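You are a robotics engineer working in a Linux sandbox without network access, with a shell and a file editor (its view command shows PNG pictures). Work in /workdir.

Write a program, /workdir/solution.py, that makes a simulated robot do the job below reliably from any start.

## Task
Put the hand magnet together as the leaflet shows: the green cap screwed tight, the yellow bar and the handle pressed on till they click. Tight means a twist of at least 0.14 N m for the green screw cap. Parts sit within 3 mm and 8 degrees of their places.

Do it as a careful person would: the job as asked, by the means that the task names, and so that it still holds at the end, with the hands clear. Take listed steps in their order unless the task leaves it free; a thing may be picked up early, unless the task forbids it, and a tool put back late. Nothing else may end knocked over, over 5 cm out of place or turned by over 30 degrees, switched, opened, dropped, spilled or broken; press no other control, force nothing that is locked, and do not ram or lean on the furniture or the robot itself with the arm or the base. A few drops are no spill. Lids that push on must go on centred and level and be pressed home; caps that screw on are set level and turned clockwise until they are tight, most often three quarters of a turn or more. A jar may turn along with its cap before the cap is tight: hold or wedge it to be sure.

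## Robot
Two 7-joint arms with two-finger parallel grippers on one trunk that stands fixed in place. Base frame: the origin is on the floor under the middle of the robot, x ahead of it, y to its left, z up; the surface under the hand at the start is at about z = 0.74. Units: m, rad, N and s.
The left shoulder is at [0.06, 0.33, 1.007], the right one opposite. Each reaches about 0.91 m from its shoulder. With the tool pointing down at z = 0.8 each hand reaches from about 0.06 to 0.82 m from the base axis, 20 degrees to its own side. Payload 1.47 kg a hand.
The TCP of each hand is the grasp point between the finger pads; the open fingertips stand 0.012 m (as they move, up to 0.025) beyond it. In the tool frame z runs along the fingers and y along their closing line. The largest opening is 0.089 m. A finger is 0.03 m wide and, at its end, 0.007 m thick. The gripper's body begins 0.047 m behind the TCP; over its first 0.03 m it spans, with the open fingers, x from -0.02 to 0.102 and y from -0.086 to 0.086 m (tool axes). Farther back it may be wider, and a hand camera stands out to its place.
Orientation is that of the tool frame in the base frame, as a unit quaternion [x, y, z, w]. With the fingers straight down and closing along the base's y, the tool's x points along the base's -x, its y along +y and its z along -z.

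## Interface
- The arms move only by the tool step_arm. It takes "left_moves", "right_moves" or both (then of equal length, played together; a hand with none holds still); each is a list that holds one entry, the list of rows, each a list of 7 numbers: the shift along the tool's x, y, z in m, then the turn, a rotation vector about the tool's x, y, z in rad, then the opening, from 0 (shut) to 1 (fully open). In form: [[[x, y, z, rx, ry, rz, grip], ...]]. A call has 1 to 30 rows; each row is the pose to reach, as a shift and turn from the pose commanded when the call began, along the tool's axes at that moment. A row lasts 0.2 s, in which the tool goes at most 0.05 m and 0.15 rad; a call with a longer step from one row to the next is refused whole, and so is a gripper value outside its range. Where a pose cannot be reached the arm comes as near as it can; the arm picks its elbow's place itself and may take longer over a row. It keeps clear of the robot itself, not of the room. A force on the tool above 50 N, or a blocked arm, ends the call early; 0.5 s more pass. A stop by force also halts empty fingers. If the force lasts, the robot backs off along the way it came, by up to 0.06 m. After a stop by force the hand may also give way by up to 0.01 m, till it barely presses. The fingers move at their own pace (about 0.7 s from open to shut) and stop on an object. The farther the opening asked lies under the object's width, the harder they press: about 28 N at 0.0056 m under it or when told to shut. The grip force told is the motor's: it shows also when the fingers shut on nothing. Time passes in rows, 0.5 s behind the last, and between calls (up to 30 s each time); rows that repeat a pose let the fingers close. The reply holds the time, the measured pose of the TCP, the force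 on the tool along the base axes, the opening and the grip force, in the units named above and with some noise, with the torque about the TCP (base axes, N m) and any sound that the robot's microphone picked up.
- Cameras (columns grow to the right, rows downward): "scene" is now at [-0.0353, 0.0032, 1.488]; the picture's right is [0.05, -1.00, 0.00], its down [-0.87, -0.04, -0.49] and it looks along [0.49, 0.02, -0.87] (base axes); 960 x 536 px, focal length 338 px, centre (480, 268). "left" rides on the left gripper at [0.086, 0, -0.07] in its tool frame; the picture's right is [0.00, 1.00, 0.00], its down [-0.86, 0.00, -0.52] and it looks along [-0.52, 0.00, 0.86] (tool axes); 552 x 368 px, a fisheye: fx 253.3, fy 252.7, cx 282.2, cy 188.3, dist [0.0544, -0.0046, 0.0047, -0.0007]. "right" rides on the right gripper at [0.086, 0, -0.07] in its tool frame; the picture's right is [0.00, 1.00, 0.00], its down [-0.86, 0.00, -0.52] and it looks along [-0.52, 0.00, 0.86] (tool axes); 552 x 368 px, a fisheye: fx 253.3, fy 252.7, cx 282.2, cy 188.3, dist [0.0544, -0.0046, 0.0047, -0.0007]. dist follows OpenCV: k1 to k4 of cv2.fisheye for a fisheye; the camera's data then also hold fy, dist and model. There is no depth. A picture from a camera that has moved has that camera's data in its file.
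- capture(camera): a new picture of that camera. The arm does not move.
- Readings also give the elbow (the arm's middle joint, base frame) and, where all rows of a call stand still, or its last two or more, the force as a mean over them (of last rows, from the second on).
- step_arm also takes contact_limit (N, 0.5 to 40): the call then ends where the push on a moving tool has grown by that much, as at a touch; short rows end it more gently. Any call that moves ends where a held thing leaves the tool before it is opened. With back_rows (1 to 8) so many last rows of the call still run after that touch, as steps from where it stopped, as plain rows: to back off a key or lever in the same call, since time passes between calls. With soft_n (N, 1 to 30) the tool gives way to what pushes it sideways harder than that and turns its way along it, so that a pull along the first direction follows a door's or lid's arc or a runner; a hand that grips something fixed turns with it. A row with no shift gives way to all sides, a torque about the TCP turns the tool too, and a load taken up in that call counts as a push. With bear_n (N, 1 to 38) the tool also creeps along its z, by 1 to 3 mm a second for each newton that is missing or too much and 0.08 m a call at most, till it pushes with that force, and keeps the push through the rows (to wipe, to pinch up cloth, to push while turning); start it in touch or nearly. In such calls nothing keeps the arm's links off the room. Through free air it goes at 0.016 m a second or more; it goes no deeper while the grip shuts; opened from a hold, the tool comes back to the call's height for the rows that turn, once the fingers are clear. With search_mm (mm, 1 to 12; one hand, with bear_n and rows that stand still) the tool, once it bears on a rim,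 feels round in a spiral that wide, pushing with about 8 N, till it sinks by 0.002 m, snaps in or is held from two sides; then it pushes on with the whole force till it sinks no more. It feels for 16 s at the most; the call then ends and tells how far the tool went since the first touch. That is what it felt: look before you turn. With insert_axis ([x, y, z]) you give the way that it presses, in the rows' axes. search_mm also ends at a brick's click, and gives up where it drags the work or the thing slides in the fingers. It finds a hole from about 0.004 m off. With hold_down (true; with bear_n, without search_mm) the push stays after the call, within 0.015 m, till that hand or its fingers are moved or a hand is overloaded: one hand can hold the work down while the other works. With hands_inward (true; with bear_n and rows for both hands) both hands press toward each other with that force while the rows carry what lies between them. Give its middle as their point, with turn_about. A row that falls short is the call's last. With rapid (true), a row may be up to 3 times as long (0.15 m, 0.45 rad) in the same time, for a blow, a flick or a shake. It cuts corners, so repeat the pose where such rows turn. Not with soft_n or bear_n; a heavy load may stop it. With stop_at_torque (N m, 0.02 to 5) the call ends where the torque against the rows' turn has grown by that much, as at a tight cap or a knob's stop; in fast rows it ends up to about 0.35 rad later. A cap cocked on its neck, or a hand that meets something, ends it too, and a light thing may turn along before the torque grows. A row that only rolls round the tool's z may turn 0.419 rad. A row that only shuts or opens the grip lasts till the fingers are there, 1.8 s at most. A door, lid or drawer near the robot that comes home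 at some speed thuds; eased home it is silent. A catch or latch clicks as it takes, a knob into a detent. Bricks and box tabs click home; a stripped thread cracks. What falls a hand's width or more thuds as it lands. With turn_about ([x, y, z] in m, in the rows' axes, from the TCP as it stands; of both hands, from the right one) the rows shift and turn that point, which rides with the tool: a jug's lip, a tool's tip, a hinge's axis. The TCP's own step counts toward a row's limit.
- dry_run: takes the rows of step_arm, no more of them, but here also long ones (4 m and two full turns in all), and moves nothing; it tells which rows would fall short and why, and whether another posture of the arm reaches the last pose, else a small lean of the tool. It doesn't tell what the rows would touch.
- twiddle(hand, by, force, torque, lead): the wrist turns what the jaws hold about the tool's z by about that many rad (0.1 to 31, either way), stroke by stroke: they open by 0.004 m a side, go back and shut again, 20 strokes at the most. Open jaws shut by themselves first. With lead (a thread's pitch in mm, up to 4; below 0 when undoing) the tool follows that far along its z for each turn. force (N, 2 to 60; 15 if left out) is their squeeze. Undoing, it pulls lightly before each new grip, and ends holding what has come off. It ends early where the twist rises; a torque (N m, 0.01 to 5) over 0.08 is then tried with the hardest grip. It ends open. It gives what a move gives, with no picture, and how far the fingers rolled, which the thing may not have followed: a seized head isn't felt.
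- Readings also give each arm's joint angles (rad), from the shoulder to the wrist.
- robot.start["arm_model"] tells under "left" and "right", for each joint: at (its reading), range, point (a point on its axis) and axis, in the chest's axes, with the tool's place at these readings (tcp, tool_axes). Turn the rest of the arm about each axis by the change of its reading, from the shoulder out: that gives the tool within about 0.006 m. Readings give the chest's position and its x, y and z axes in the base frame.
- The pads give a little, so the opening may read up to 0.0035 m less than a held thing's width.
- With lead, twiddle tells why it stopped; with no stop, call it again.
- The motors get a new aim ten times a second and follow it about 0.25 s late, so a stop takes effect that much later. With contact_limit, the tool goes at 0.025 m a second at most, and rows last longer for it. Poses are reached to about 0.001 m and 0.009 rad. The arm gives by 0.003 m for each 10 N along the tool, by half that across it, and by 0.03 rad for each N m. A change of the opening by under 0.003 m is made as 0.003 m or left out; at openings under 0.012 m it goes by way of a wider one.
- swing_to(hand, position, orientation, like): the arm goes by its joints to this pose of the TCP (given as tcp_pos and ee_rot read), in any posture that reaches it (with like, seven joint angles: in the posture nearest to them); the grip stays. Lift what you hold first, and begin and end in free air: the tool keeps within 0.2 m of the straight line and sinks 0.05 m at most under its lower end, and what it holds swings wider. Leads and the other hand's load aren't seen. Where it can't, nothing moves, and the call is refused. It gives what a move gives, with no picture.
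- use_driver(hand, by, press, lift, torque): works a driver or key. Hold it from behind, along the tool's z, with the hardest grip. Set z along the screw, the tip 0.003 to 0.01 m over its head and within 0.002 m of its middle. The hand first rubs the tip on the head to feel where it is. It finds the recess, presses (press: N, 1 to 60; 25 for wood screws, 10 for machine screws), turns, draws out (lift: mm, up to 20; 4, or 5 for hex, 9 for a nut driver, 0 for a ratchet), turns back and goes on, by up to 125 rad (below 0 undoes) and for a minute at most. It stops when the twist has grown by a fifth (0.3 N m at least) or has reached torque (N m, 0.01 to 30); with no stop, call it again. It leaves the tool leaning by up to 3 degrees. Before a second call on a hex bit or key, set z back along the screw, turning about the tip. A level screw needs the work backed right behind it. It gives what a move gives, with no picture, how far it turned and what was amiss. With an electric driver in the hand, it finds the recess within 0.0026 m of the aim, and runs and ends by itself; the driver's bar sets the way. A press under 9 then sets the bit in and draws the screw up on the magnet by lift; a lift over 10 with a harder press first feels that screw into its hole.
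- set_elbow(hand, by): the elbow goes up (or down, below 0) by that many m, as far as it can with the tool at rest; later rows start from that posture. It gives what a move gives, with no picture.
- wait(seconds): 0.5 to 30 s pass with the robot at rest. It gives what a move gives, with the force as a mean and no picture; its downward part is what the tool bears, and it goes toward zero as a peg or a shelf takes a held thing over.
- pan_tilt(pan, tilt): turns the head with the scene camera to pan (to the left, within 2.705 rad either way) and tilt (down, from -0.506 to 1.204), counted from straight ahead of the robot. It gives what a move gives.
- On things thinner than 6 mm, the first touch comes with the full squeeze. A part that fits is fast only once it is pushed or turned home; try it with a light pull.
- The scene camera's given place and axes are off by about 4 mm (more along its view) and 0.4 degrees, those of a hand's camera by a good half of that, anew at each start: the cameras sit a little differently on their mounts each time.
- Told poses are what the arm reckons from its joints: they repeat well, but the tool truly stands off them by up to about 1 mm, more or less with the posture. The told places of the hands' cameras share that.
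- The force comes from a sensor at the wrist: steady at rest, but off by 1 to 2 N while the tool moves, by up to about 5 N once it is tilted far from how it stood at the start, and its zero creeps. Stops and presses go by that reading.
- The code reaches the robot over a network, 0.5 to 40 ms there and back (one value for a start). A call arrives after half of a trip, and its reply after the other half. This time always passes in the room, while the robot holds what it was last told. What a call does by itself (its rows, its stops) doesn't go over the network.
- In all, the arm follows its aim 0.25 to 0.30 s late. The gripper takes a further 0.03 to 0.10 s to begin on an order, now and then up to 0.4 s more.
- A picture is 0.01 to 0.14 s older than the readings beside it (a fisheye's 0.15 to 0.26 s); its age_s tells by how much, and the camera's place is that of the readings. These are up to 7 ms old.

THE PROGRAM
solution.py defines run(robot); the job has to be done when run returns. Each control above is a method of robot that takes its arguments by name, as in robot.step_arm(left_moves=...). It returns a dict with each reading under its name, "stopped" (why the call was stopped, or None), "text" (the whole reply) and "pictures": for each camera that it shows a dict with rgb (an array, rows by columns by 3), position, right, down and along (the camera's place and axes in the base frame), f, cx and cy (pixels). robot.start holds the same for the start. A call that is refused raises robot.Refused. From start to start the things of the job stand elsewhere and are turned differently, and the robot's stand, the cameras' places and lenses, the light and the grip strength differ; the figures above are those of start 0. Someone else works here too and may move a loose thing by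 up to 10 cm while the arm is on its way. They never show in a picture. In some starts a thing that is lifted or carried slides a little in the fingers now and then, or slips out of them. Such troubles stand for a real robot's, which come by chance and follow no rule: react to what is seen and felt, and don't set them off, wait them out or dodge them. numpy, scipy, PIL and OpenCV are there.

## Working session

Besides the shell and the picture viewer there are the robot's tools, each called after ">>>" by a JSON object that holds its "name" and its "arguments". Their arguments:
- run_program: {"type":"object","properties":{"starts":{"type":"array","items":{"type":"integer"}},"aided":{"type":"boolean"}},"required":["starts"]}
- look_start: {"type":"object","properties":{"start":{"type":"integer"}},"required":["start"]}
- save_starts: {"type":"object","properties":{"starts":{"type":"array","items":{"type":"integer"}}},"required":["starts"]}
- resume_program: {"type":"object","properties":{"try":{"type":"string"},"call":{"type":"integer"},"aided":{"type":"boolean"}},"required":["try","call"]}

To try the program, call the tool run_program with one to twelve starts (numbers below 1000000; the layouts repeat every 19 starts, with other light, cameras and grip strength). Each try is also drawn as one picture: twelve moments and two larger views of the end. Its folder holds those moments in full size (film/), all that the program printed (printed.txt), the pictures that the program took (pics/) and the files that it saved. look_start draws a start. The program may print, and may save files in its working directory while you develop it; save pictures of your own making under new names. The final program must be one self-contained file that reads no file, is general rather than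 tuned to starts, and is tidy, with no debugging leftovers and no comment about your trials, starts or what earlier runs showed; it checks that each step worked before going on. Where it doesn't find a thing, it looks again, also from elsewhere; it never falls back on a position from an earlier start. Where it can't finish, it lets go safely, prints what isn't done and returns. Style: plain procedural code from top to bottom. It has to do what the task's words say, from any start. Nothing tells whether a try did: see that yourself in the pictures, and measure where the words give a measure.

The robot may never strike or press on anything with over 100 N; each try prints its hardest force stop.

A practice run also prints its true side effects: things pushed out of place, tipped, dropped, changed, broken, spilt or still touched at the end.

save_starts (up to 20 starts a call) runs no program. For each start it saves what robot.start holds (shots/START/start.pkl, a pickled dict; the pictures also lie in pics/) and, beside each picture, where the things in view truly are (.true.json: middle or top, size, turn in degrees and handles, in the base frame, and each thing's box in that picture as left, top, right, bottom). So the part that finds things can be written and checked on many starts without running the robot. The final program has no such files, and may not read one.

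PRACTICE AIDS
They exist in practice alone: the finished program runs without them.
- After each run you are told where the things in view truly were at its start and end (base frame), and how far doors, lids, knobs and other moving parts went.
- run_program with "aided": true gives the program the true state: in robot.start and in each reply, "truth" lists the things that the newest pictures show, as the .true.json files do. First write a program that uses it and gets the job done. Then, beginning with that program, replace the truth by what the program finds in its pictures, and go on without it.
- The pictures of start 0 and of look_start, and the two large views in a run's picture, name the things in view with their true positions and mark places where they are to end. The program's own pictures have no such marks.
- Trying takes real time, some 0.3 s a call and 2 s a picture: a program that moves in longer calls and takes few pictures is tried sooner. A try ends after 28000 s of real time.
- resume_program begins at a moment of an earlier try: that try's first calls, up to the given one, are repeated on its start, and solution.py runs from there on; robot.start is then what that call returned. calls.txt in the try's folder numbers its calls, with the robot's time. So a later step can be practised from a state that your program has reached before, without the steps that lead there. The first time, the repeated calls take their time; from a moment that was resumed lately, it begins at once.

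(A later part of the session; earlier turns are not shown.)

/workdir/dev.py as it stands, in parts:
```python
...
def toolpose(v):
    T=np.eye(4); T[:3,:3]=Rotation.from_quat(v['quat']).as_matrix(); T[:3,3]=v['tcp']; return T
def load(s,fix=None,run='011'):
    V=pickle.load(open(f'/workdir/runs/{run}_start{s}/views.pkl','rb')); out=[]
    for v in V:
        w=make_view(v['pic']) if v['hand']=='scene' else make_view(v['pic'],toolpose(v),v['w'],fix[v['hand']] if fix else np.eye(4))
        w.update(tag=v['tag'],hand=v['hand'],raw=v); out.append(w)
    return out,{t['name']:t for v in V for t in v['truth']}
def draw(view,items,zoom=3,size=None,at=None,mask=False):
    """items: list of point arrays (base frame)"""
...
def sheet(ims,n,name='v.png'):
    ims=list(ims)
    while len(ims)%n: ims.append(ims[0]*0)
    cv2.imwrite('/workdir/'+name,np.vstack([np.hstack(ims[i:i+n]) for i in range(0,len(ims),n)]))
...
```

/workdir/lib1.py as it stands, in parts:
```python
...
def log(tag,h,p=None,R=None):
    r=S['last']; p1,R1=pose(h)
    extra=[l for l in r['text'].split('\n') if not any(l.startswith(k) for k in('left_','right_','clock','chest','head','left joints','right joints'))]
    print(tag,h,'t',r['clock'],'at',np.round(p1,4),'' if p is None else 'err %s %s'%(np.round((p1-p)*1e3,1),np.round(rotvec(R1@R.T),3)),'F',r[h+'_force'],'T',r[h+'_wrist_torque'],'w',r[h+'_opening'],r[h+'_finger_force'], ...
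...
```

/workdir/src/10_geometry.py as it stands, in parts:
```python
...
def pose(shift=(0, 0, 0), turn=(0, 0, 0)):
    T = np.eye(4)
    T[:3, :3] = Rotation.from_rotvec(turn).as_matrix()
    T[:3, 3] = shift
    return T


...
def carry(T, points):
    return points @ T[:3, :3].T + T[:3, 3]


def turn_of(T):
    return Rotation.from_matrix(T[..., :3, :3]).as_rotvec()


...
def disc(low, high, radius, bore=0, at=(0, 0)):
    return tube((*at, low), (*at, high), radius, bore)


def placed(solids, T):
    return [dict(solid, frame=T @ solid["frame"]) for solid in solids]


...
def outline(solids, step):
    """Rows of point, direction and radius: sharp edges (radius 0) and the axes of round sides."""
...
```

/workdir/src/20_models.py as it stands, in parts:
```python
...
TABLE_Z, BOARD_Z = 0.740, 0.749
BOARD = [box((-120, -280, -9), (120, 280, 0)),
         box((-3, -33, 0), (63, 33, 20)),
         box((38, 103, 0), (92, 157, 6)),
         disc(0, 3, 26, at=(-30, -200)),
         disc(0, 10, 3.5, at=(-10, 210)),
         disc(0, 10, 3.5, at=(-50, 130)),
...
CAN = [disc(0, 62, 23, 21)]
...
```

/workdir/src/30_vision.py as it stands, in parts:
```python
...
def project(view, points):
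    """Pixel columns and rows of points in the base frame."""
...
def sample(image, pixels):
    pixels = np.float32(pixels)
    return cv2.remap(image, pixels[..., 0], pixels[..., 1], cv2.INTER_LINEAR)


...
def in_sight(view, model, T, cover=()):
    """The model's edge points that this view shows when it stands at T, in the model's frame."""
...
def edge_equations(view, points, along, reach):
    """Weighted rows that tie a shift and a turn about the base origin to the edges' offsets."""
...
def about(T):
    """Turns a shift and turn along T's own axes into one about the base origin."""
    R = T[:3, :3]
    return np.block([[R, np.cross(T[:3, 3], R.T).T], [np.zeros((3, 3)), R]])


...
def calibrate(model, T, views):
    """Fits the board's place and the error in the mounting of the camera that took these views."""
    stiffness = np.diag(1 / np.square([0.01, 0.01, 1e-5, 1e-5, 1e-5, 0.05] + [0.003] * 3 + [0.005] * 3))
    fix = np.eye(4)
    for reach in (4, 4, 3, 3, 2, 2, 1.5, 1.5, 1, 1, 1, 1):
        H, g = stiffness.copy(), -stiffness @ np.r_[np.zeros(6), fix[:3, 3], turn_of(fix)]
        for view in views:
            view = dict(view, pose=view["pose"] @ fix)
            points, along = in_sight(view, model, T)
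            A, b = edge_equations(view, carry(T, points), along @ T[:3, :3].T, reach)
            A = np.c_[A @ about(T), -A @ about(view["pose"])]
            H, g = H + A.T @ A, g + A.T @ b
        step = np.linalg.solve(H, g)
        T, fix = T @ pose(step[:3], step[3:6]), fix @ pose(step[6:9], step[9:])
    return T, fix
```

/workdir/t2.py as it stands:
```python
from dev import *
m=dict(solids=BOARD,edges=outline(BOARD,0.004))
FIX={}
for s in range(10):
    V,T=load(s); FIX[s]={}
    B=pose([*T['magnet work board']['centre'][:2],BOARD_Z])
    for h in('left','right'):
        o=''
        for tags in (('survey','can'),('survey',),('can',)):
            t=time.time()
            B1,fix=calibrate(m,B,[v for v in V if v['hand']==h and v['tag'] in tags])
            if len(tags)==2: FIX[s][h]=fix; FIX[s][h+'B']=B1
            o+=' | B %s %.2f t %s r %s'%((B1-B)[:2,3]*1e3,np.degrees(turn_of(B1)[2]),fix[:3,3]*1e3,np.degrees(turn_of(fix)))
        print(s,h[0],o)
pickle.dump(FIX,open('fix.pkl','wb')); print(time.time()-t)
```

```bash
cd /workdir && cat > shape.py <<'E'
from dev import *
def refine_shape(solids,obs,step,iters=4,reach=1.0,slack=(0.01,)*3+(0.2,)*3,names=None):
    """obs: list of (views, T, cover). Each observation has its own free pose; gives the change of each solid's bounds."""
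    solids=[dict(s) for s in solids]; K=len(solids)
    for it in range(iters):
        H=np.eye(6*K)*(1/0.004**2); g=np.zeros(6*K)
        m=dict(solids=solids,edges=outline(solids,step)); per=[outline([s],step) for s in solids]
        for o in obs:
            views,T,cover=o
            T=o[1]=fit(m,T,views,reaches=(2,1.5,1) if it==0 else (1,),cover=cover,slack=slack)
            A=[];Bm=[];bb=[]
            for v in views:
                for k,s in enumerate(solids):
                    p,a=in_sight(v,dict(solids=solids,edges=per[k]),T,cover)
                    if not len(p): continue
                    E,b=edge_equations(v,carry(T,p),a@T[:3,:3].T,reach)
                    F=T@s['frame']; gl=E[:,:3]@F[:3,:3]; q=carry(np.linalg.inv(s['frame']),p)
                    J=np.zeros((len(p),6*K)); h=s['half']
                    if s['ring']<0:
                        for i in range(3):
                            J[:,6*k+2*i]=gl[:,i]*(q[:,i]<-h[i]+1e-6); J[:,6*k+2*i+1]=gl[:,i]*(q[:,i]>h[i]-1e-6)
                    else:
                        r=np.hypot(q[:,0],q[:,1]); gr=(gl[:,:2]*q[:,:2]).sum(1)/r; out=r>s['ring']
                        J[:,6*k]=gl[:,0];J[:,6*k+1]=gl[:,1];J[:,6*k+2]=gr*out;J[:,6*k+3]=gr*~out
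                        J[:,6*k+4]=gl[:,2]*(q[:,2]<-h[2]+1e-6);J[:,6*k+5]=gl[:,2]*(q[:,2]>h[2]-1e-6)
                    A.append(E@about(T));Bm.append(J);bb.append(b)
            A=np.vstack(A);J=np.vstack(Bm);b=np.concatenate(bb)
            Ai=np.linalg.inv(A.T@A+np.diag(1/np.square(slack))); C=J.T@A
            H+=J.T@J-C@Ai@C.T; g+=J.T@b-C@Ai@A.T@b
        for i in FROZEN: H[i,i]+=1e14
        d=np.linalg.solve(H,g).reshape(K,6); sd=np.sqrt(np.diag(np.linalg.inv(H))).reshape(K,6)
        for s,e in zip(solids,d):
            if s['ring']<0:
                s['frame']=s['frame']@pose((e[0::2]+e[1::2])/2); s['half']=s['half']+(e[1::2]-e[0::2])/2
            else:
                ro=s['ring']+s['half'][0]+e[2]; ri=s['ring']-s['half'][0]+e[3] if s['ring']>0 else 0
                s['frame']=s['frame']@pose([e[0],e[1],(e[4]+e[5])/2]); s['ring']=(ro+ri)/2 if ri else 0.
                s['half']=np.array([ro-s['ring'],1,s['half'][2]+(e[5]-e[4])/2])
    for s,e in zip(solids,sd):
        c=s['frame'][:3,3]*1e3; h=s['half']*1e3
        if s['ring']<0: print('box',c-h-s['bevel']*1e3,c+h+s['bevel']*1e3,'sd',e*1e3)
        else: print('tube',c-s['frame'][:3,2]*h[2],c+s['frame'][:3,2]*h[2],'r %.2f bore %.2f'%(s['ring']*1e3+h[0],max(0,s['ring']*1e3-h[0])),'sd',e*1e3)
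    return solids
FROZEN=[]
E
cat > t3.py <<'E'
import shape
from shape import *
FIX=pickle.load(open('fix.pkl','rb'))
obs=[]
for s in range(10):
    V,T=load(s,FIX[s])
    for v in V[1:]:
        obs.append([[v],FIX[s][v['hand']+'B'],placed(CAN,FIX[s][v['hand']+'B']@pose([.03,0,.002]))])
shape.FROZEN[:]=[0,1,2,3,5]+[6*k+4 for k in range(1,len(BOARD))]
S=refine_shape(BOARD,obs,0.003,iters=8,reach=1.5)
m=dict(solids=S,edges=outline(S,0.003)); ims=[]
for i,at in ((5,(.03,0,.02)),(5,(.065,.13,0)),(1,(.065,.13,0)),(10,(-.03,-.2,0)),(5,(-.06,.05,0)),(0,(-.12,.28,0)),(1,(-.12,.1,0)),(1,(.12,.1,0))):
    v,T,cover=obs[18*5+i]; v=v[0]; p,a=in_sight(v,m,T,cover)
    ims.append(draw(v,[carry(T,p)],zoom=3.2,size=120,at=carry(T,np.array(at))))
sheet(ims,4)
E
python3 t3.py
```

```text
box [-120.   -280.     -0.11] [120. 280.  -0.] sd [0.   0.   0.   0.   0.01 0.  ]
box [ -4.93 -35.23   0.  ] [65.21 34.81 19.59] sd [0.02 0.02 0.03 0.03 0.   0.03]
box [ 34.27 104.69   0.  ] [ 86.67 156.6    6.35] sd [0.02 0.03 0.03 0.03 0.   0.03]
tube [ -30.03 -201.11    0.  ] [ -30.03 -201.11    2.76] r 26.96 bore 0.00 sd [0.02 0.03 0.01 4.   0.   0.04]
tube [ -9.91 210.78   0.  ] [ -9.91 210.78   9.25] r 3.43 bore 0.00 sd [0.04 0.06 0.03 4.   0.   0.1 ]
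tube [-50.14 130.61   0.  ] [-50.14 130.61   5.73] r 3.57 bore 0.00 sd [0.04 0.05 0.03 4.   0.   0.1 ]
tube [-60.08  49.96   0.  ] [-60.08  49.96  15.49] r 3.55 bore 0.00 sd [0.03 0.04 0.02 4.   0.   0.09]
tube [-60.13 -60.34   0.  ] [-60.13 -60.34   7.32] r 3.39 bore 0.00 sd [0.03 0.04 0.02 4.   0.   0.09]
tube [  60.34 -120.56    0.  ] [  60.34 -120.56   13.83] r 3.61 bore 0.00 sd [0.03 0.04 0.02 4.   0.   0.08]
```

View /workdir/v.png

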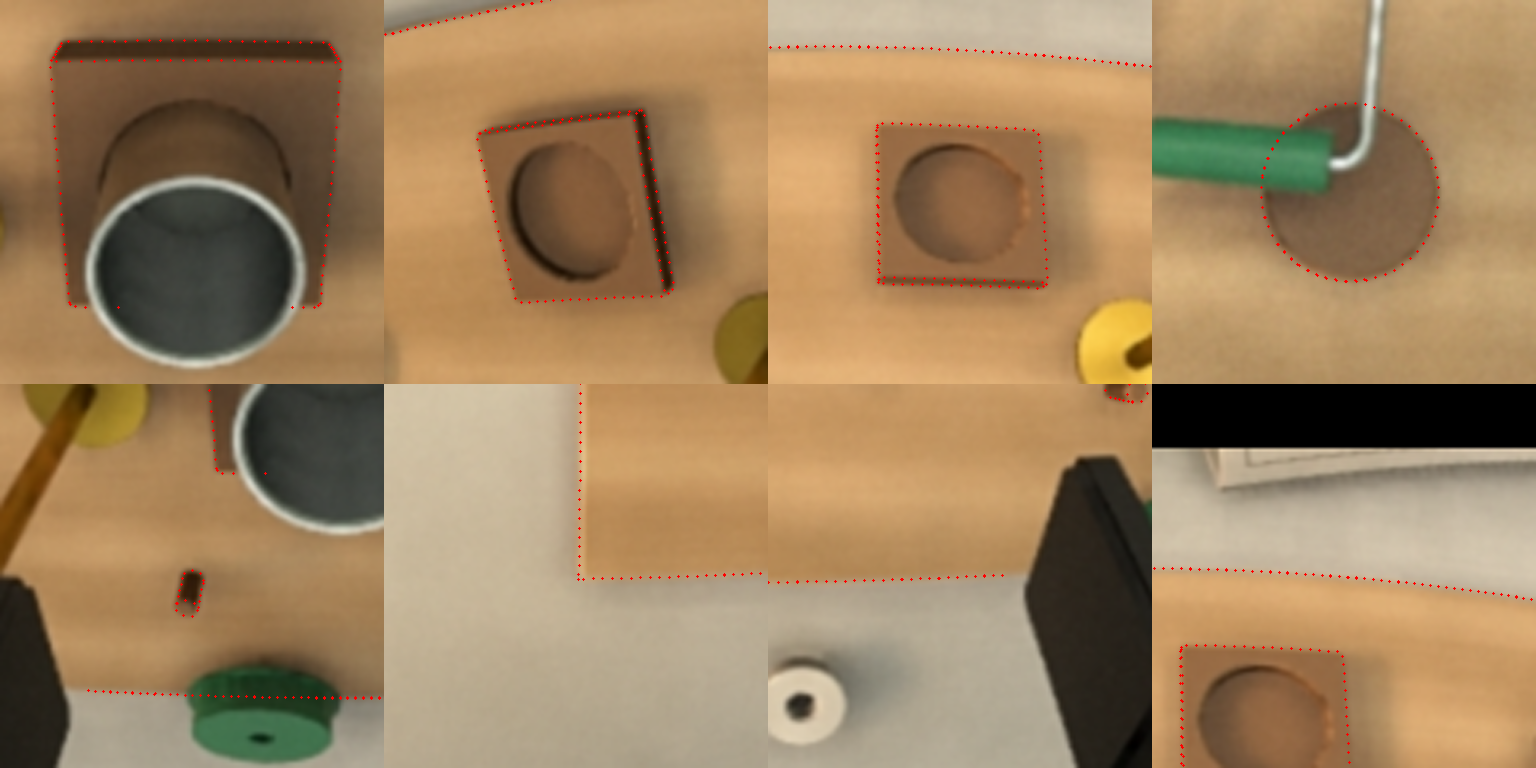

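```bash
cd /workdir && python3 - <<'E'
import re
s=open('src/20_models.py').read()
a=s.index('BOARD = ['); b=s.index('CAN = ')
s=s[:a]+'''BOARD = [box((-119.5, -279, -9), (119.5, 279, 0)),
         box((-5, -35, 0), (65, 35, 20)),
         box((34, 104, 0), (86, 156, 7)),
         disc(0, 3, 27, at=(-30, -200)),
         disc(0, 10, 3.5, at=(-10, 210)),
         disc(0, 7, 3.5, at=(-50, 130)),
         disc(0, 16, 3.5, at=(-60, 50)),
         disc(0, 8, 3.5, at=(-60, -60)),
         disc(0, 14, 3.5, at=(60, -120))]
'''+s[b:]
open('src/20_models.py','w').write(s)
E
cat > t3.py <<'E'
import shape
from shape import *
FIX=pickle.load(open('fix.pkl','rb'))
obs=[]
for s in range(10):
    V,T=load(s,FIX[s])
    for v in V[1:]:
        obs.append([[v],FIX[s][v['hand']+'B'],placed(CAN,FIX[s][v['hand']+'B']@pose([.03,0,.002]))])
shape.FROZEN[:]=[4,5]+[6*k+4 for k in range(1,len(BOARD))]+[6*k+j for k in range(3,len(BOARD)) for j in (0,1)]
S=refine_shape(BOARD,obs,0.003,iters=8,reach=1.5)
E
python3 t3.py; python3 t2.py
```

```text
box [-119.38 -278.32   -9.  ] [119.24 278.57  -0.  ] sd [0.02 0.02 0.04 0.05 0.   0.  ]
box [ -5.06 -34.97  -0.  ] [64.84 34.86 19.23] sd [0.02 0.02 0.02 0.02 0.   0.03]
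box [ 33.93 104.18  -0.  ] [ 85.99 155.93   6.37] sd [0.02 0.03 0.03 0.04 0.   0.03]
tube [ -30. -200.    0.] [ -30.  -200.     2.4] r 26.86 bore 0.00 sd [0.   0.   0.01 4.   0.   0.04]
tube [-10. 210.   0.] [-10.   210.     8.96] r 3.46 bore 0.00 sd [0.   0.   0.03 4.   0.   0.1 ]
tube [-50. 130.   0.] [-50.   130.     5.66] r 3.56 bore 0.00 sd [0.   0.   0.03 4.   0.   0.1 ]
tube [-60.  50.   0.] [-60.    50.    14.97] r 3.56 bore 0.00 sd [0.   0.   0.02 4.   0.   0.09]
tube [-60. -60.   0.] [-60.   -60.     6.89] r 3.41 bore 0.00 sd [0.   0.   0.02 4.   0.   0.09]
tube [  60. -120.    0.] [  60.   -120.     13.43] r 3.60 bore 0.00 sd [0.   0.   0.02 4.   0.   0.08]
0 l  | B [-0.27  0.24] -0.01 t [0.75 0.47 0.73] r [-0.1   0.2   0.01] | B [0.96 1.07] 0.05 t [-0.   -0.04  0.94] r [ 0.02  0.18 -0.03] | B [-0.65  0.27] -0.01 t [0.93 0.12 0.14] r [-0.09  0.15  0.04]
0 r  | B [-0.55  0.71] 0.14 t [ 2.91  1.41 -0.06] r [-0.18 -0.02  0.02] | B [1.55 3.52] 0.14 t [ 0.05 -0.08  0.28] r [-0.06 -0.04  0.05] | B [-0.48  0.76] 0.18 t [ 2.95  1.44 -0.03] r [-0.18 -0.01 -0.01]
1 l  | B [-0.13  0.21] 0.00 t [0.84 0.73 3.27] r [-0.34 -0.15 -0.18] | B [1.59 1.4 ] 0.09 t [-0.05  0.05  3.63] r [-0.18 -0.17 -0.28] | B [-0.24  0.21] -0.04 t [0.83 0.73 3.1 ] r [-0.31 -0.17 -0.11]
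1 r  | B [ 0.56 -0.39] -0.07 t [-1.02  0.75  1.38] r [-0.08 -0.11  0.36] | B [ 1.28 -1.09] -0.01 t [-0.13  0.05  1.33] r [-0.03 -0.1   0.3 ] | B [ 0.67 -0.67] 0.20 t [-1.68  0.73  1.58] r [-0.12  0.08  0.07]
2 l  | B [0.88 1.27] -0.04 t [0.69 0.42 5.56] r [-0.32  0.15  0.01] | B [1.84 1.82] 0.05 t [ 0.02 -0.09  5.85] r [-0.28  0.19 -0.05] | B [0.67 1.25] -0.06 t [0.97 0.47 5.3 ] r [-0.26  0.08  0.03]
2 r  | B [0.85 0.53] -0.08 t [-0.18  0.94  0.59] r [-0.34 -0.08  0.19] | B [ 2.07 -0.18] -0.06 t [0.07 0.12 0.79] r [-0.26 -0.03  0.23] | B [0.69 0.5 ] 0.21 t [-0.11  0.88  0.23] r [-0.33 -0.02 -0.07]
3 l  | B [-1.57  0.51] -0.17 t [ 1.36  0.4  -1.01] r [-0.17 -0.21 -0.15] | B [-0.05  1.45] -0.04 t [-0.08 -0.06 -0.52] r [-0.03 -0.13 -0.27] | B [-1.62  0.58] -0.19 t [ 1.49  0.51 -1.08] r [-0.13 -0.24 -0.14]
3 r  | B [-0.1  0.2] 0.02 t [ 1.65  1.33 -2.63] r [0.11 0.16 0.07] | B [2.53 2.  ] -0.01 t [ 0.02  0.   -2.02] r [0.36 0.11 0.12] | B [-0.11  0.19] 0.00 t [ 1.68  1.32 -2.75] r [0.12 0.15 0.07]
4 l  | B [1.62 1.34] -0.86 t [ 0.93 -5.12  5.57] r [-0.21 -0.3   0.4 ] | B [-1.19  1.25] 0.17 t [-0.6   0.33  5.32] r [-0.42  0.3  -0.5 ] | B [1.57 0.92] -0.36 t [ 0.3  -4.65  5.64] r [-0.05 -0.09 -0.05]
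4 r  | B [0.2  0.43] 0.06 t [ 0.87 -0.26  0.25] r [-0.07 -0.48 -0.28] | B [1.18 1.59] 0.03 t [-0.02 -0.02  0.93] r [ 0.16 -0.53 -0.23] | B [0.21 0.38] 0.08 t [ 0.81 -0.18  0.08] r [-0.05 -0.47 -0.31]
5 l  | B [-0.34  1.42] 0.10 t [-1.23  0.68 -0.97] r [-0.07  0.23 -0.23] | B [1.55 0.61] 0.24 t [-0.09  0.02 -0.51] r [ 0.08  0.27 -0.38] | B [-0.43  1.32] -0.21 t [-0.62  0.51 -0.85] r [-0.06  0.01  0.  ]
5 r  | B [-0.51  0.45] 0.08 t [ 0.86  1.01 -3.72] r [-0.13  0.03 -0.02] | B [0.82 1.48] 0.12 t [-0.03  0.06 -3.49] r [-0.01  0.01 -0.06] | B [-0.48  0.45] 0.07 t [ 0.89  0.94 -3.8 ] r [-0.16  0.03 -0.02]
6 l  | B [-0.03  0.13] -0.07 t [ 0.56 -1.69  0.2 ] r [-0.   -0.09 -0.11] | B [-0.49  0.67] 0.09 t [0.05 0.03 0.46] r [ 0.14 -0.11 -0.27] | B [-0.31  0.24] -0.15 t [ 0.5  -1.8  -0.18] r [ 0.05 -0.08 -0.05]
6 r  | B [0.02 0.25] 0.03 t [ 0.15 -1.6   0.4 ] r [-0.29  0.02 -0.47] | B [-1.    0.56] 0.02 t [-0.03  0.05  0.87] r [-0.16 -0.03 -0.45] | B [0.01 0.51] -0.36 t [ 0.7  -1.52  0.3 ] r [-0.27 -0.17 -0.14]
7 l  | B [ 1.52 -0.44] -0.32 t [ 0.99 -2.84  1.46] r [-0.08 -0.15  0.42] | B [-0.11  0.99] -0.12 t [-0.05 -0.15  1.74] r [ 0.02 -0.22  0.28] | B [ 1.46 -0.55] -0.02 t [ 0.32 -2.65  1.43] r [-0.02  0.05  0.16]
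7 r  | B [ 0.56 -0.79] -0.04 t [ 2.73  1.2  -7.31] r [-0.02 -0.02 -0.02] | B [2.39 2.58] 0.00 t [ 0.09 -0.06 -6.93] r [ 0.12 -0.11 -0.05] | B [ 0.56 -0.93] -0.09 t [ 2.51  1.21 -7.33] r [-0.02 -0.01  0.02]
8 l  | B [ 0.09 -0.32] 0.01 t [ 0.79 -0.88  5.32] r [-0.19  0.18  0.11] | B [0.35 0.91] 0.19 t [ 0.08 -0.13  5.44] r [-0.11  0.15 -0.08] | B [-0.31 -0.54] 0.02 t [ 0.73 -1.11  5.04] r [-0.13  0.16  0.1 ]
8 r  | B [-0.64  1.03] 0.09 t [ 1.65 -2.24 -1.85] r [-0.16  0.06  0.35] | B [-2.47  2.1 ] 0.01 t [ 0.11  0.16 -1.72] r [-0.08  0.13  0.42] | B [-0.67  0.92] 0.39 t [ 1.49 -2.2  -1.93] r [-0.14  0.16  0.1 ]
9 l  | B [-1.83 -0.81] -0.02 t [ 3.41 -0.59 -4.62] r [-0.15  0.02  0.06] | B [-0.79  3.12] 0.13 t [-0.05  0.14 -4.19] r [ 0.15 -0.05 -0.06] | B [-1.85 -0.9 ] 0.06 t [ 3.11 -0.67 -4.67] r [-0.16  0.09 -0.01]
9 r  | B [-0.09  0.12] 0.06 t [-0.78  2.46  0.01] r [-0.19  0.09 -0.07] | B [ 2.43 -0.54] 0.05 t [0.02 0.16 0.48] r [-0.14  0.03 -0.06] | B [-0.09  0.25] -0.07 t [-0.6   2.76 -0.22] r [-0.12  0.03  0.02]
0.16774868965148926
```

```bash
cd /workdir && python3 - <<'E'
s=open('src/20_models.py').read()
a=s.index('BOARD = ['); b=s.index('CAN = ')
s=s[:a]+'''BOARD = [box((-119.3, -278.5, -9), (119.3, 278.5, 0)),
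         box((-5, -35, 0), (65, 35, 19.4)),
         box((34, 104, 0), (86, 156, 6.5)),
         disc(0, 2.5, 27, at=(-30, -200)),
         disc(0, 9, 3.5, at=(-10, 210)),
         disc(0, 6, 3.5, at=(-50, 130)),
         disc(0, 15, 3.5, at=(-60, 50)),
         disc(0, 7, 3.5, at=(-60, -60)),
         disc(0, 13.5, 3.5, at=(60, -120))]
'''+s[b:]
open('src/20_models.py','w').write(s)
s=open('src/30_vision.py').read()
s=s.replace("for reach in (4, 4, 3, 3, 2, 2, 1.5, 1.5, 1, 1, 1, 1):","for reach in np.repeat((8, 6, 4, 3, 2, 1.5, 1), 3):")
open('src/30_vision.py','w').write(s)
E
python3 t2.py | cut -c1-75 | sed -n '9,10p;15,16p'
cat > t4.py <<'E'
from dev import *
FIX=pickle.load(open('fix.pkl','rb'))
NAMES=dict(rod='brass pull rod',magnet='ring magnet',buffer='buffer ring',spring='return spring',cap='green screw cap',bar='yellow release bar',handle='bow handle')
st={}
for s in range(10):
    V,T=load(s,FIX[s]); B=FIX[s]['leftB']
    for v in V[1:]:
        if v['tag']=='can': continue
        g=np.stack(np.meshgrid(np.arange(-.11,.11,.01),np.arange(-.27,.27,.01),[0]),-1).reshape(1,-1,3)
        px=project(v,carry(B,g)); ok=sample(v['free'],px)>.5; wood=np.median(sample(v['rgb'],px)[ok],0)
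        def add(n,P):
            px=project(v,np.array(P).reshape(1,-1,3)); ok=sample(v['free'],px)>.5
            l=np.log((sample(v['rgb'],px)[ok]+4)/(wood+4))
            if len(l): st.setdefault(n,[]).append(np.c_[l[:,1],l[:,0]-l[:,1],l[:,2]-l[:,1]])
        st.setdefault('woodrgb',[]).append(wood[None])
        add('wood',carry(B,g[0,::7])); add('table',carry(B,np.array([[x,y,-.009] for x in(-.1,0,.1) for y in(-.33,.33)])))
        add('pad',carry(B,np.array([[-.03,-.2,.003],[.06,.13,.001]])))
        a=np.arange(6)*np.pi/3; ring=np.c_[np.cos(a),np.sin(a),0*a]
        for n,r,h in(('magnet',.012,.006),('buffer',.0095,.0045),('cap',.017,.008),('rod',.012,-.049),('spring',.005,0)):
            t=T[NAMES[n]]
            if t['tilt']==0: add(n,np.array(t['centre'])+r*ring+h*Z)
        t=T[NAMES['rod']]; add('shaft',[t['centre']])
        t=T[NAMES['bar']]; add('bar',[t['centre']])
for n,x in st.items():
    x=np.vstack(x); print('%-8s'%n,len(x),*[np.percentile(x[:,i],[3,15,50,85,97]) for i in range(3)])
E
python3 t4.py
```

```text
4 l  | B [1.66 1.38] -0.81 t [ 0.87 -5.24  5.77] r [-0.23 -0.27  0.35] | B 
4 r  | B [0.26 0.35] 0.07 t [ 0.76 -0.47  0.61] r [-0.09 -0.47 -0.28] | B [
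7 l  | B [ 1.57 -0.38] -0.32 t [ 1.08 -3.04  1.84] r [-0.1  -0.16  0.43] | 
7 r  | B [ 0.61 -0.88] -0.03 t [ 2.62  1.02 -6.88] r [-0.03 -0.   -0.03] | 
woodrgb  100 [128.54 143.31 158.26 180.42 208.57] [103.13 115.75 129.8  146.14 178.43] [ 67.01  76.62  91.88 104.93 138.38]
wood     14339 [-0.84 -0.33  0.01  0.12  0.22] [-0.29 -0.03 -0.    0.03  0.08] [-0.12 -0.02  0.01  0.04  0.26]
table    359 [0.08 0.15 0.24 0.31 0.44] [-0.24 -0.21 -0.2  -0.18 -0.16] [0.22 0.23 0.26 0.27 0.29]
pad      153 [-0.55 -0.48 -0.4  -0.35 -0.29] [0.03 0.04 0.06 0.08 0.12] [-0.07 -0.03 -0.    0.03  0.04]
magnet   395 [-0.79 -0.74 -0.65 -0.58 -0.26] [-0.23 -0.21 -0.19 -0.17 -0.14] [0.29 0.31 0.33 0.35 0.36]
buffer   430 [-0.15  0.33  0.45  0.53  0.57] [-0.2  -0.19 -0.18 -0.16 -0.15] [0.22 0.24 0.26 0.27 0.31]
spring   435 [-0.98 -0.5  -0.2   0.03  0.2 ] [-0.27 -0.22 -0.18 -0.14 -0.09] [0.13 0.19 0.23 0.28 0.32]
cap      358 [-0.29 -0.2  -0.12 -0.06 -0.01] [-0.96 -0.93 -0.86 -0.75 -0.61] [-0.06 -0.05 -0.03  0.01  0.05]
rod      402 [-0.61 -0.42 -0.14  0.36  0.54] [-0.09 -0.03  0.02  0.05  0.19] [-1.12 -0.83 -0.71 -0.51 -0.3 ]
bar      73 [-0.19 -0.05  0.15  0.26  0.49] [-0.14 -0.    0.01  0.03  0.05] [-1.13 -0.91 -0.78 -0.63 -0.56]
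shaft    67 [-0.65 -0.6  -0.52 -0.16  0.61] [-0.14 -0.01  0.2   0.24  0.27] [-1.38 -1.17 -0.97 -0.53  0.09]
```

```bash
cd /workdir && cat > t5.py <<'E'
from dev import *
FIX=pickle.load(open('fix.pkl','rb'))
m=dict(solids=BOARD,edges=outline(BOARD,0.004))
for s in (4,7,1):
    V,T=load(s,FIX[s]); 
    for v in V[1:]:
        B=FIX[s][v['hand']+'B']; C=B@pose([.03,0,.04])
        B1=fit(m,B,[v],reaches=(4,3,2,1.5,1,1)); D=np.linalg.inv(C)@B1@pose([.03,0,.04])
        print(s,v['hand'][0],v['tag'][:3],D[:3,3]*1e3,np.degrees(turn_of(D)),end=' | ' if v['tag']!='fingers' and 0 else '\n') if v['tag']!='fingers' and (s==4 or v['hand']=='left') else 0
E
python3 t5.py
```

```text
4 l sur [-2.58  1.27  0.84] [-0.8  -1.45  0.27]
4 l sur [ 0.83 -0.58 -1.22] [ 0.46 -0.12  0.13]
4 l sur [ 2.68  0.36 -1.15] [ 0.67 -0.23  0.13]
4 l can [-0.67 -0.65  0.24] [-0.04 -0.6   0.02]
4 l can [-0.41 -0.05 -0.35] [ 0.19 -0.4  -0.07]
4 l can [-0.33  0.26 -0.08] [-0.31 -0.39  0.06]
4 l can [-0.73 -0.11  0.37] [ 0.01 -0.53 -0.01]
4 r sur [0.2  0.09 0.16] [-0.06  0.3   0.01]
4 r sur [0.49 0.12 0.43] [0.   0.48 0.05]
4 r sur [ 0.33 -0.51  0.19] [-0.    0.19  0.03]
4 r can [-0.32 -0.15 -0.01] [ 0.02 -0.29  0.01]
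4 r can [ 0.16  0.42 -0.4 ] [ 0.09  0.12 -0.04]
4 r can [ 0.26  0.32 -0.73] [-0.14  0.13  0.  ]
4 r can [-0.04 -0.34  0.24] [ 0.03  0.12 -0.04]
7 l sur [-0.38  1.41  0.93] [-0.17 -0.32  0.17]
7 l sur [ 0.24 -0.11  0.72] [-0.2   0.15  0.02]
7 l sur [0.71 0.31 0.21] [-0.09  0.19  0.05]
7 l can [-0.21  0.39 -0.08] [-0.17 -0.23 -0.06]
7 l can [-0.59  0.77 -0.91] [-0.   -0.1  -0.09]
7 l can [-0.33 -0.44 -0.46] [-0.39 -0.06 -0.13]
7 l can [0.   0.41 0.52] [-0.27  0.01  0.03]
1 l sur [-0.08  0.14  0.42] [-0.02  0.22 -0.05]
1 l sur [0.19 0.24 0.55] [-0.02  0.25 -0.03]
1 l sur [ 0.61  0.79 -0.18] [-0.09  0.22 -0.03]
1 l can [-0.25  0.13  0.08] [-0.15 -0.16  0.13]
1 l can [-0.57  0.47 -0.1 ] [-0.08 -0.25 -0.12]
1 l can [-0.09 -0.56  0.03] [-0.19 -0.07 -0.15]
1 l can [ 0.15  0.19 -0.14] [-0.16  0.13 -0.05]
```

```bash
cd /workdir && cat > t6.py <<'E'
from dev import *
for s in (4,7):
    V,T=load(s)
    for v in V[1:10]:
        D=np.linalg.inv(toolpose(v['raw']))@v['pose']
        print(s,v['tag'],v['raw']['pic']['age_s'],D[:3,3]*1e3,np.degrees(turn_of(D)))
E
python3 t6.py; grep -n "swing\|q \[" runs/011_start4/printed.txt | cut -c1-200 | head -8;  grep -n "move left" runs/011_start4/printed.txt | cut -c1-150 | head -4; head -12 runs/011_start4/calls.txt | cut -c1-150
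```

```text
4 survey 0.213 [ 85.75  -0.68 -71.58] [-24.36 -24.38  87.6 ]
4 survey 0.194 [ 86.09  -0.39 -71.38] [-24.28 -24.46  87.63]
4 survey 0.208 [ 86.    -0.77 -71.43] [-24.33 -24.38  87.52]
4 fingers 0.213 [ 85.9   -0.61 -71.46] [-24.3  -24.34  87.65]
4 fingers 0.203 [ 85.99  -0.57 -71.41] [-24.35 -24.36  87.67]
4 can 0.192 [ 85.4  -0.4 -71.3] [-24.32 -24.43  87.61]
4 can 0.207 [ 85.3    0.12 -71.48] [-24.32 -24.51  87.5 ]
4 can 0.205 [ 86.2   -0.14 -71.42] [-24.31 -24.37  87.55]
4 can 0.211 [ 86.24   0.6  -71.43] [-24.48 -24.41  87.6 ]
7 survey 0.238 [ 86.76  -0.63 -71.33] [-24.34 -24.18  87.58]
7 survey 0.241 [ 86.5   -0.53 -71.48] [-24.4  -24.19  87.6 ]
7 survey 0.234 [ 86.62  -0.73 -71.29] [-24.41 -24.2   87.59]
7 fingers 0.239 [ 86.57  -0.81 -71.41] [-24.39 -24.1   87.62]
7 fingers 0.233 [ 86.57  -0.91 -71.41] [-24.4  -24.09  87.62]
7 can 0.254 [ 86.1  -0.8 -71.8] [-24.36 -24.21  87.73]
7 can 0.246 [ 84.9   -0.3  -71.58] [-24.21 -24.49  87.56]
7 can 0.245 [ 86.2    0.42 -71.92] [-24.61 -24.39  87.59]
7 can 0.233 [ 84.95   0.9  -71.87] [-24.33 -24.59  87.65]
1:swing left t 2.8 at [0.2198 0.5501 1.0196] err [-0.2  0.1 -0.4] [-0.001 -0.004 -0.003] F [0.1, 0.0, 0.1] T [0.01, 0.01, 0.0] w 0.0888 0.0 []
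2:   q [-0.43 -0.79 -0.37  2.49 -0.26  1.41 -2.22] 0.0 [-0.449, -0.789, -0.363, 2.496, -0.253, 1.403, -2.241]
3:swing right t 5.7 at [ 0.2193 -0.5507  1.0202] err [-0.7 -0.7  0.2] [ 0.003 -0.003 -0.   ] F [0.6, -0.1, 0.0] T [0.01, 0.07, 0.0] w 0.0888 0.0 []
4:   q [-0.43 -0.79 -0.37  2.49 -0.26  1.41 -2.22] 0.0 [-0.45, -0.784, -0.361, 2.492, -0.253, 1.407, -2.241]
5:swing left t 10.3 at [0.432  0.3299 0.8852] err [-0.2 -0.1 -0.5] [0.001 0.002 0.002] F [-0.1, -0.1, 0.8] T [0.02, 0.04, 0.0] w 0.0888 0.0 []
6:   q [ 0.05 -0.45 -0.1   2.98 -0.2   0.08  0.14] 0.0 [0.028, -0.45, -0.066, 2.979, -0.141, 0.073, 0.099]
13:swing left t 23.2 at [0.5404 0.0299 0.9501] err [ 0.4 -0.1  0.1] [ 0.002  0.002 -0.002] F [0.1, -0.3, 0.2] T [0.05, 0.02, 0.01] w 0.0883 0.0 []
14:   q [ 0.55  0.33  0.01  1.66 -0.    1.15  0.56] 0.0 [0.543, 0.339, 0.019, 1.653, -0.007, 1.152, 0.562]
7:move left t 11.5 at [0.4323 0.3301 0.8857] err [ 0.1  0.1 -0. ] [ 0.002 -0.     0.001] F [-0.4, -0.4, 0.7] T [0.07, 0.0, 0.03] w 0.0888 0.1 []
8:move left t 13.3 at [0.4317 0.1994 0.8854] err [-0.5 -0.6 -0.3] [-0.002 -0.     0.001] F [-0.5, -0.4, 0.7] T [0.06, -0.01, 0.03] w 0.0888 0.0 []
9:move left t 15.1 at [0.4316 0.0696 0.8864] err [-0.6 -0.4  0.7] [ 0.004 -0.     0.001] F [-0.3, -0.2, 0.6] T [0.03, 0.0, 0.02] w 0.0888 0.1 []
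10:move left t 17.3 at [0.3722 0.1999 0.8856] err [-0.  -0.1 -0.1] [-0.004  0.002  0.001] F [-0.4, -0.4, 0.7] T [0.06, 0.0, 0.03] w 0.04 0.1 []
1 2.8 s swing_to
2 5.7 s swing_to
3 6.8 s pan_tilt
4 6.9 s capture
5 10.3 s swing_to
6 11.5 s step_arm
7 11.5 s capture
8 13.3 s step_arm
9 13.3 s capture
10 15.1 s step_arm
11 15.1 s capture
12 17.3 s step_arm
```

```bash
cd /workdir && cat > t5.py <<'E'
from dev import *
FIX=pickle.load(open('fix.pkl','rb'))
m=dict(solids=BOARD,edges=outline(BOARD,0.004))
V,T=load(4)
B=pose([*T['magnet work board']['centre'][:2],BOARD_Z])
B,fix=calibrate(m,B,V[6:10]); ims=[]
for v in V[1:4]+V[6:7]:
    v=dict(v,pose=v['pose']@fix)
    B1=fit(m,B,[v],reaches=(4,3,2,1.5,1,1)); D=np.linalg.inv(B)@B1; print(D[:3,3]*1e3,np.degrees(turn_of(D)))
    ims.append(draw(v,[carry(B,in_sight(v,m,B)[0]),carry(B1,in_sight(v,m,B1)[0])],zoom=1.5))
sheet(ims,2)
E
python3 t5.py
```

```text
[0.71 0.35 0.21] [-0.04 -0.58 -0.23]
[ 2.48  0.23 -0.6 ] [ 0.29 -0.28  0.08]
[ 3.48  1.29 -0.98] [ 0.49 -0.4   0.08]
[-0.1  -0.39 -0.12] [ 0.02 -0.77  0.  ]
```

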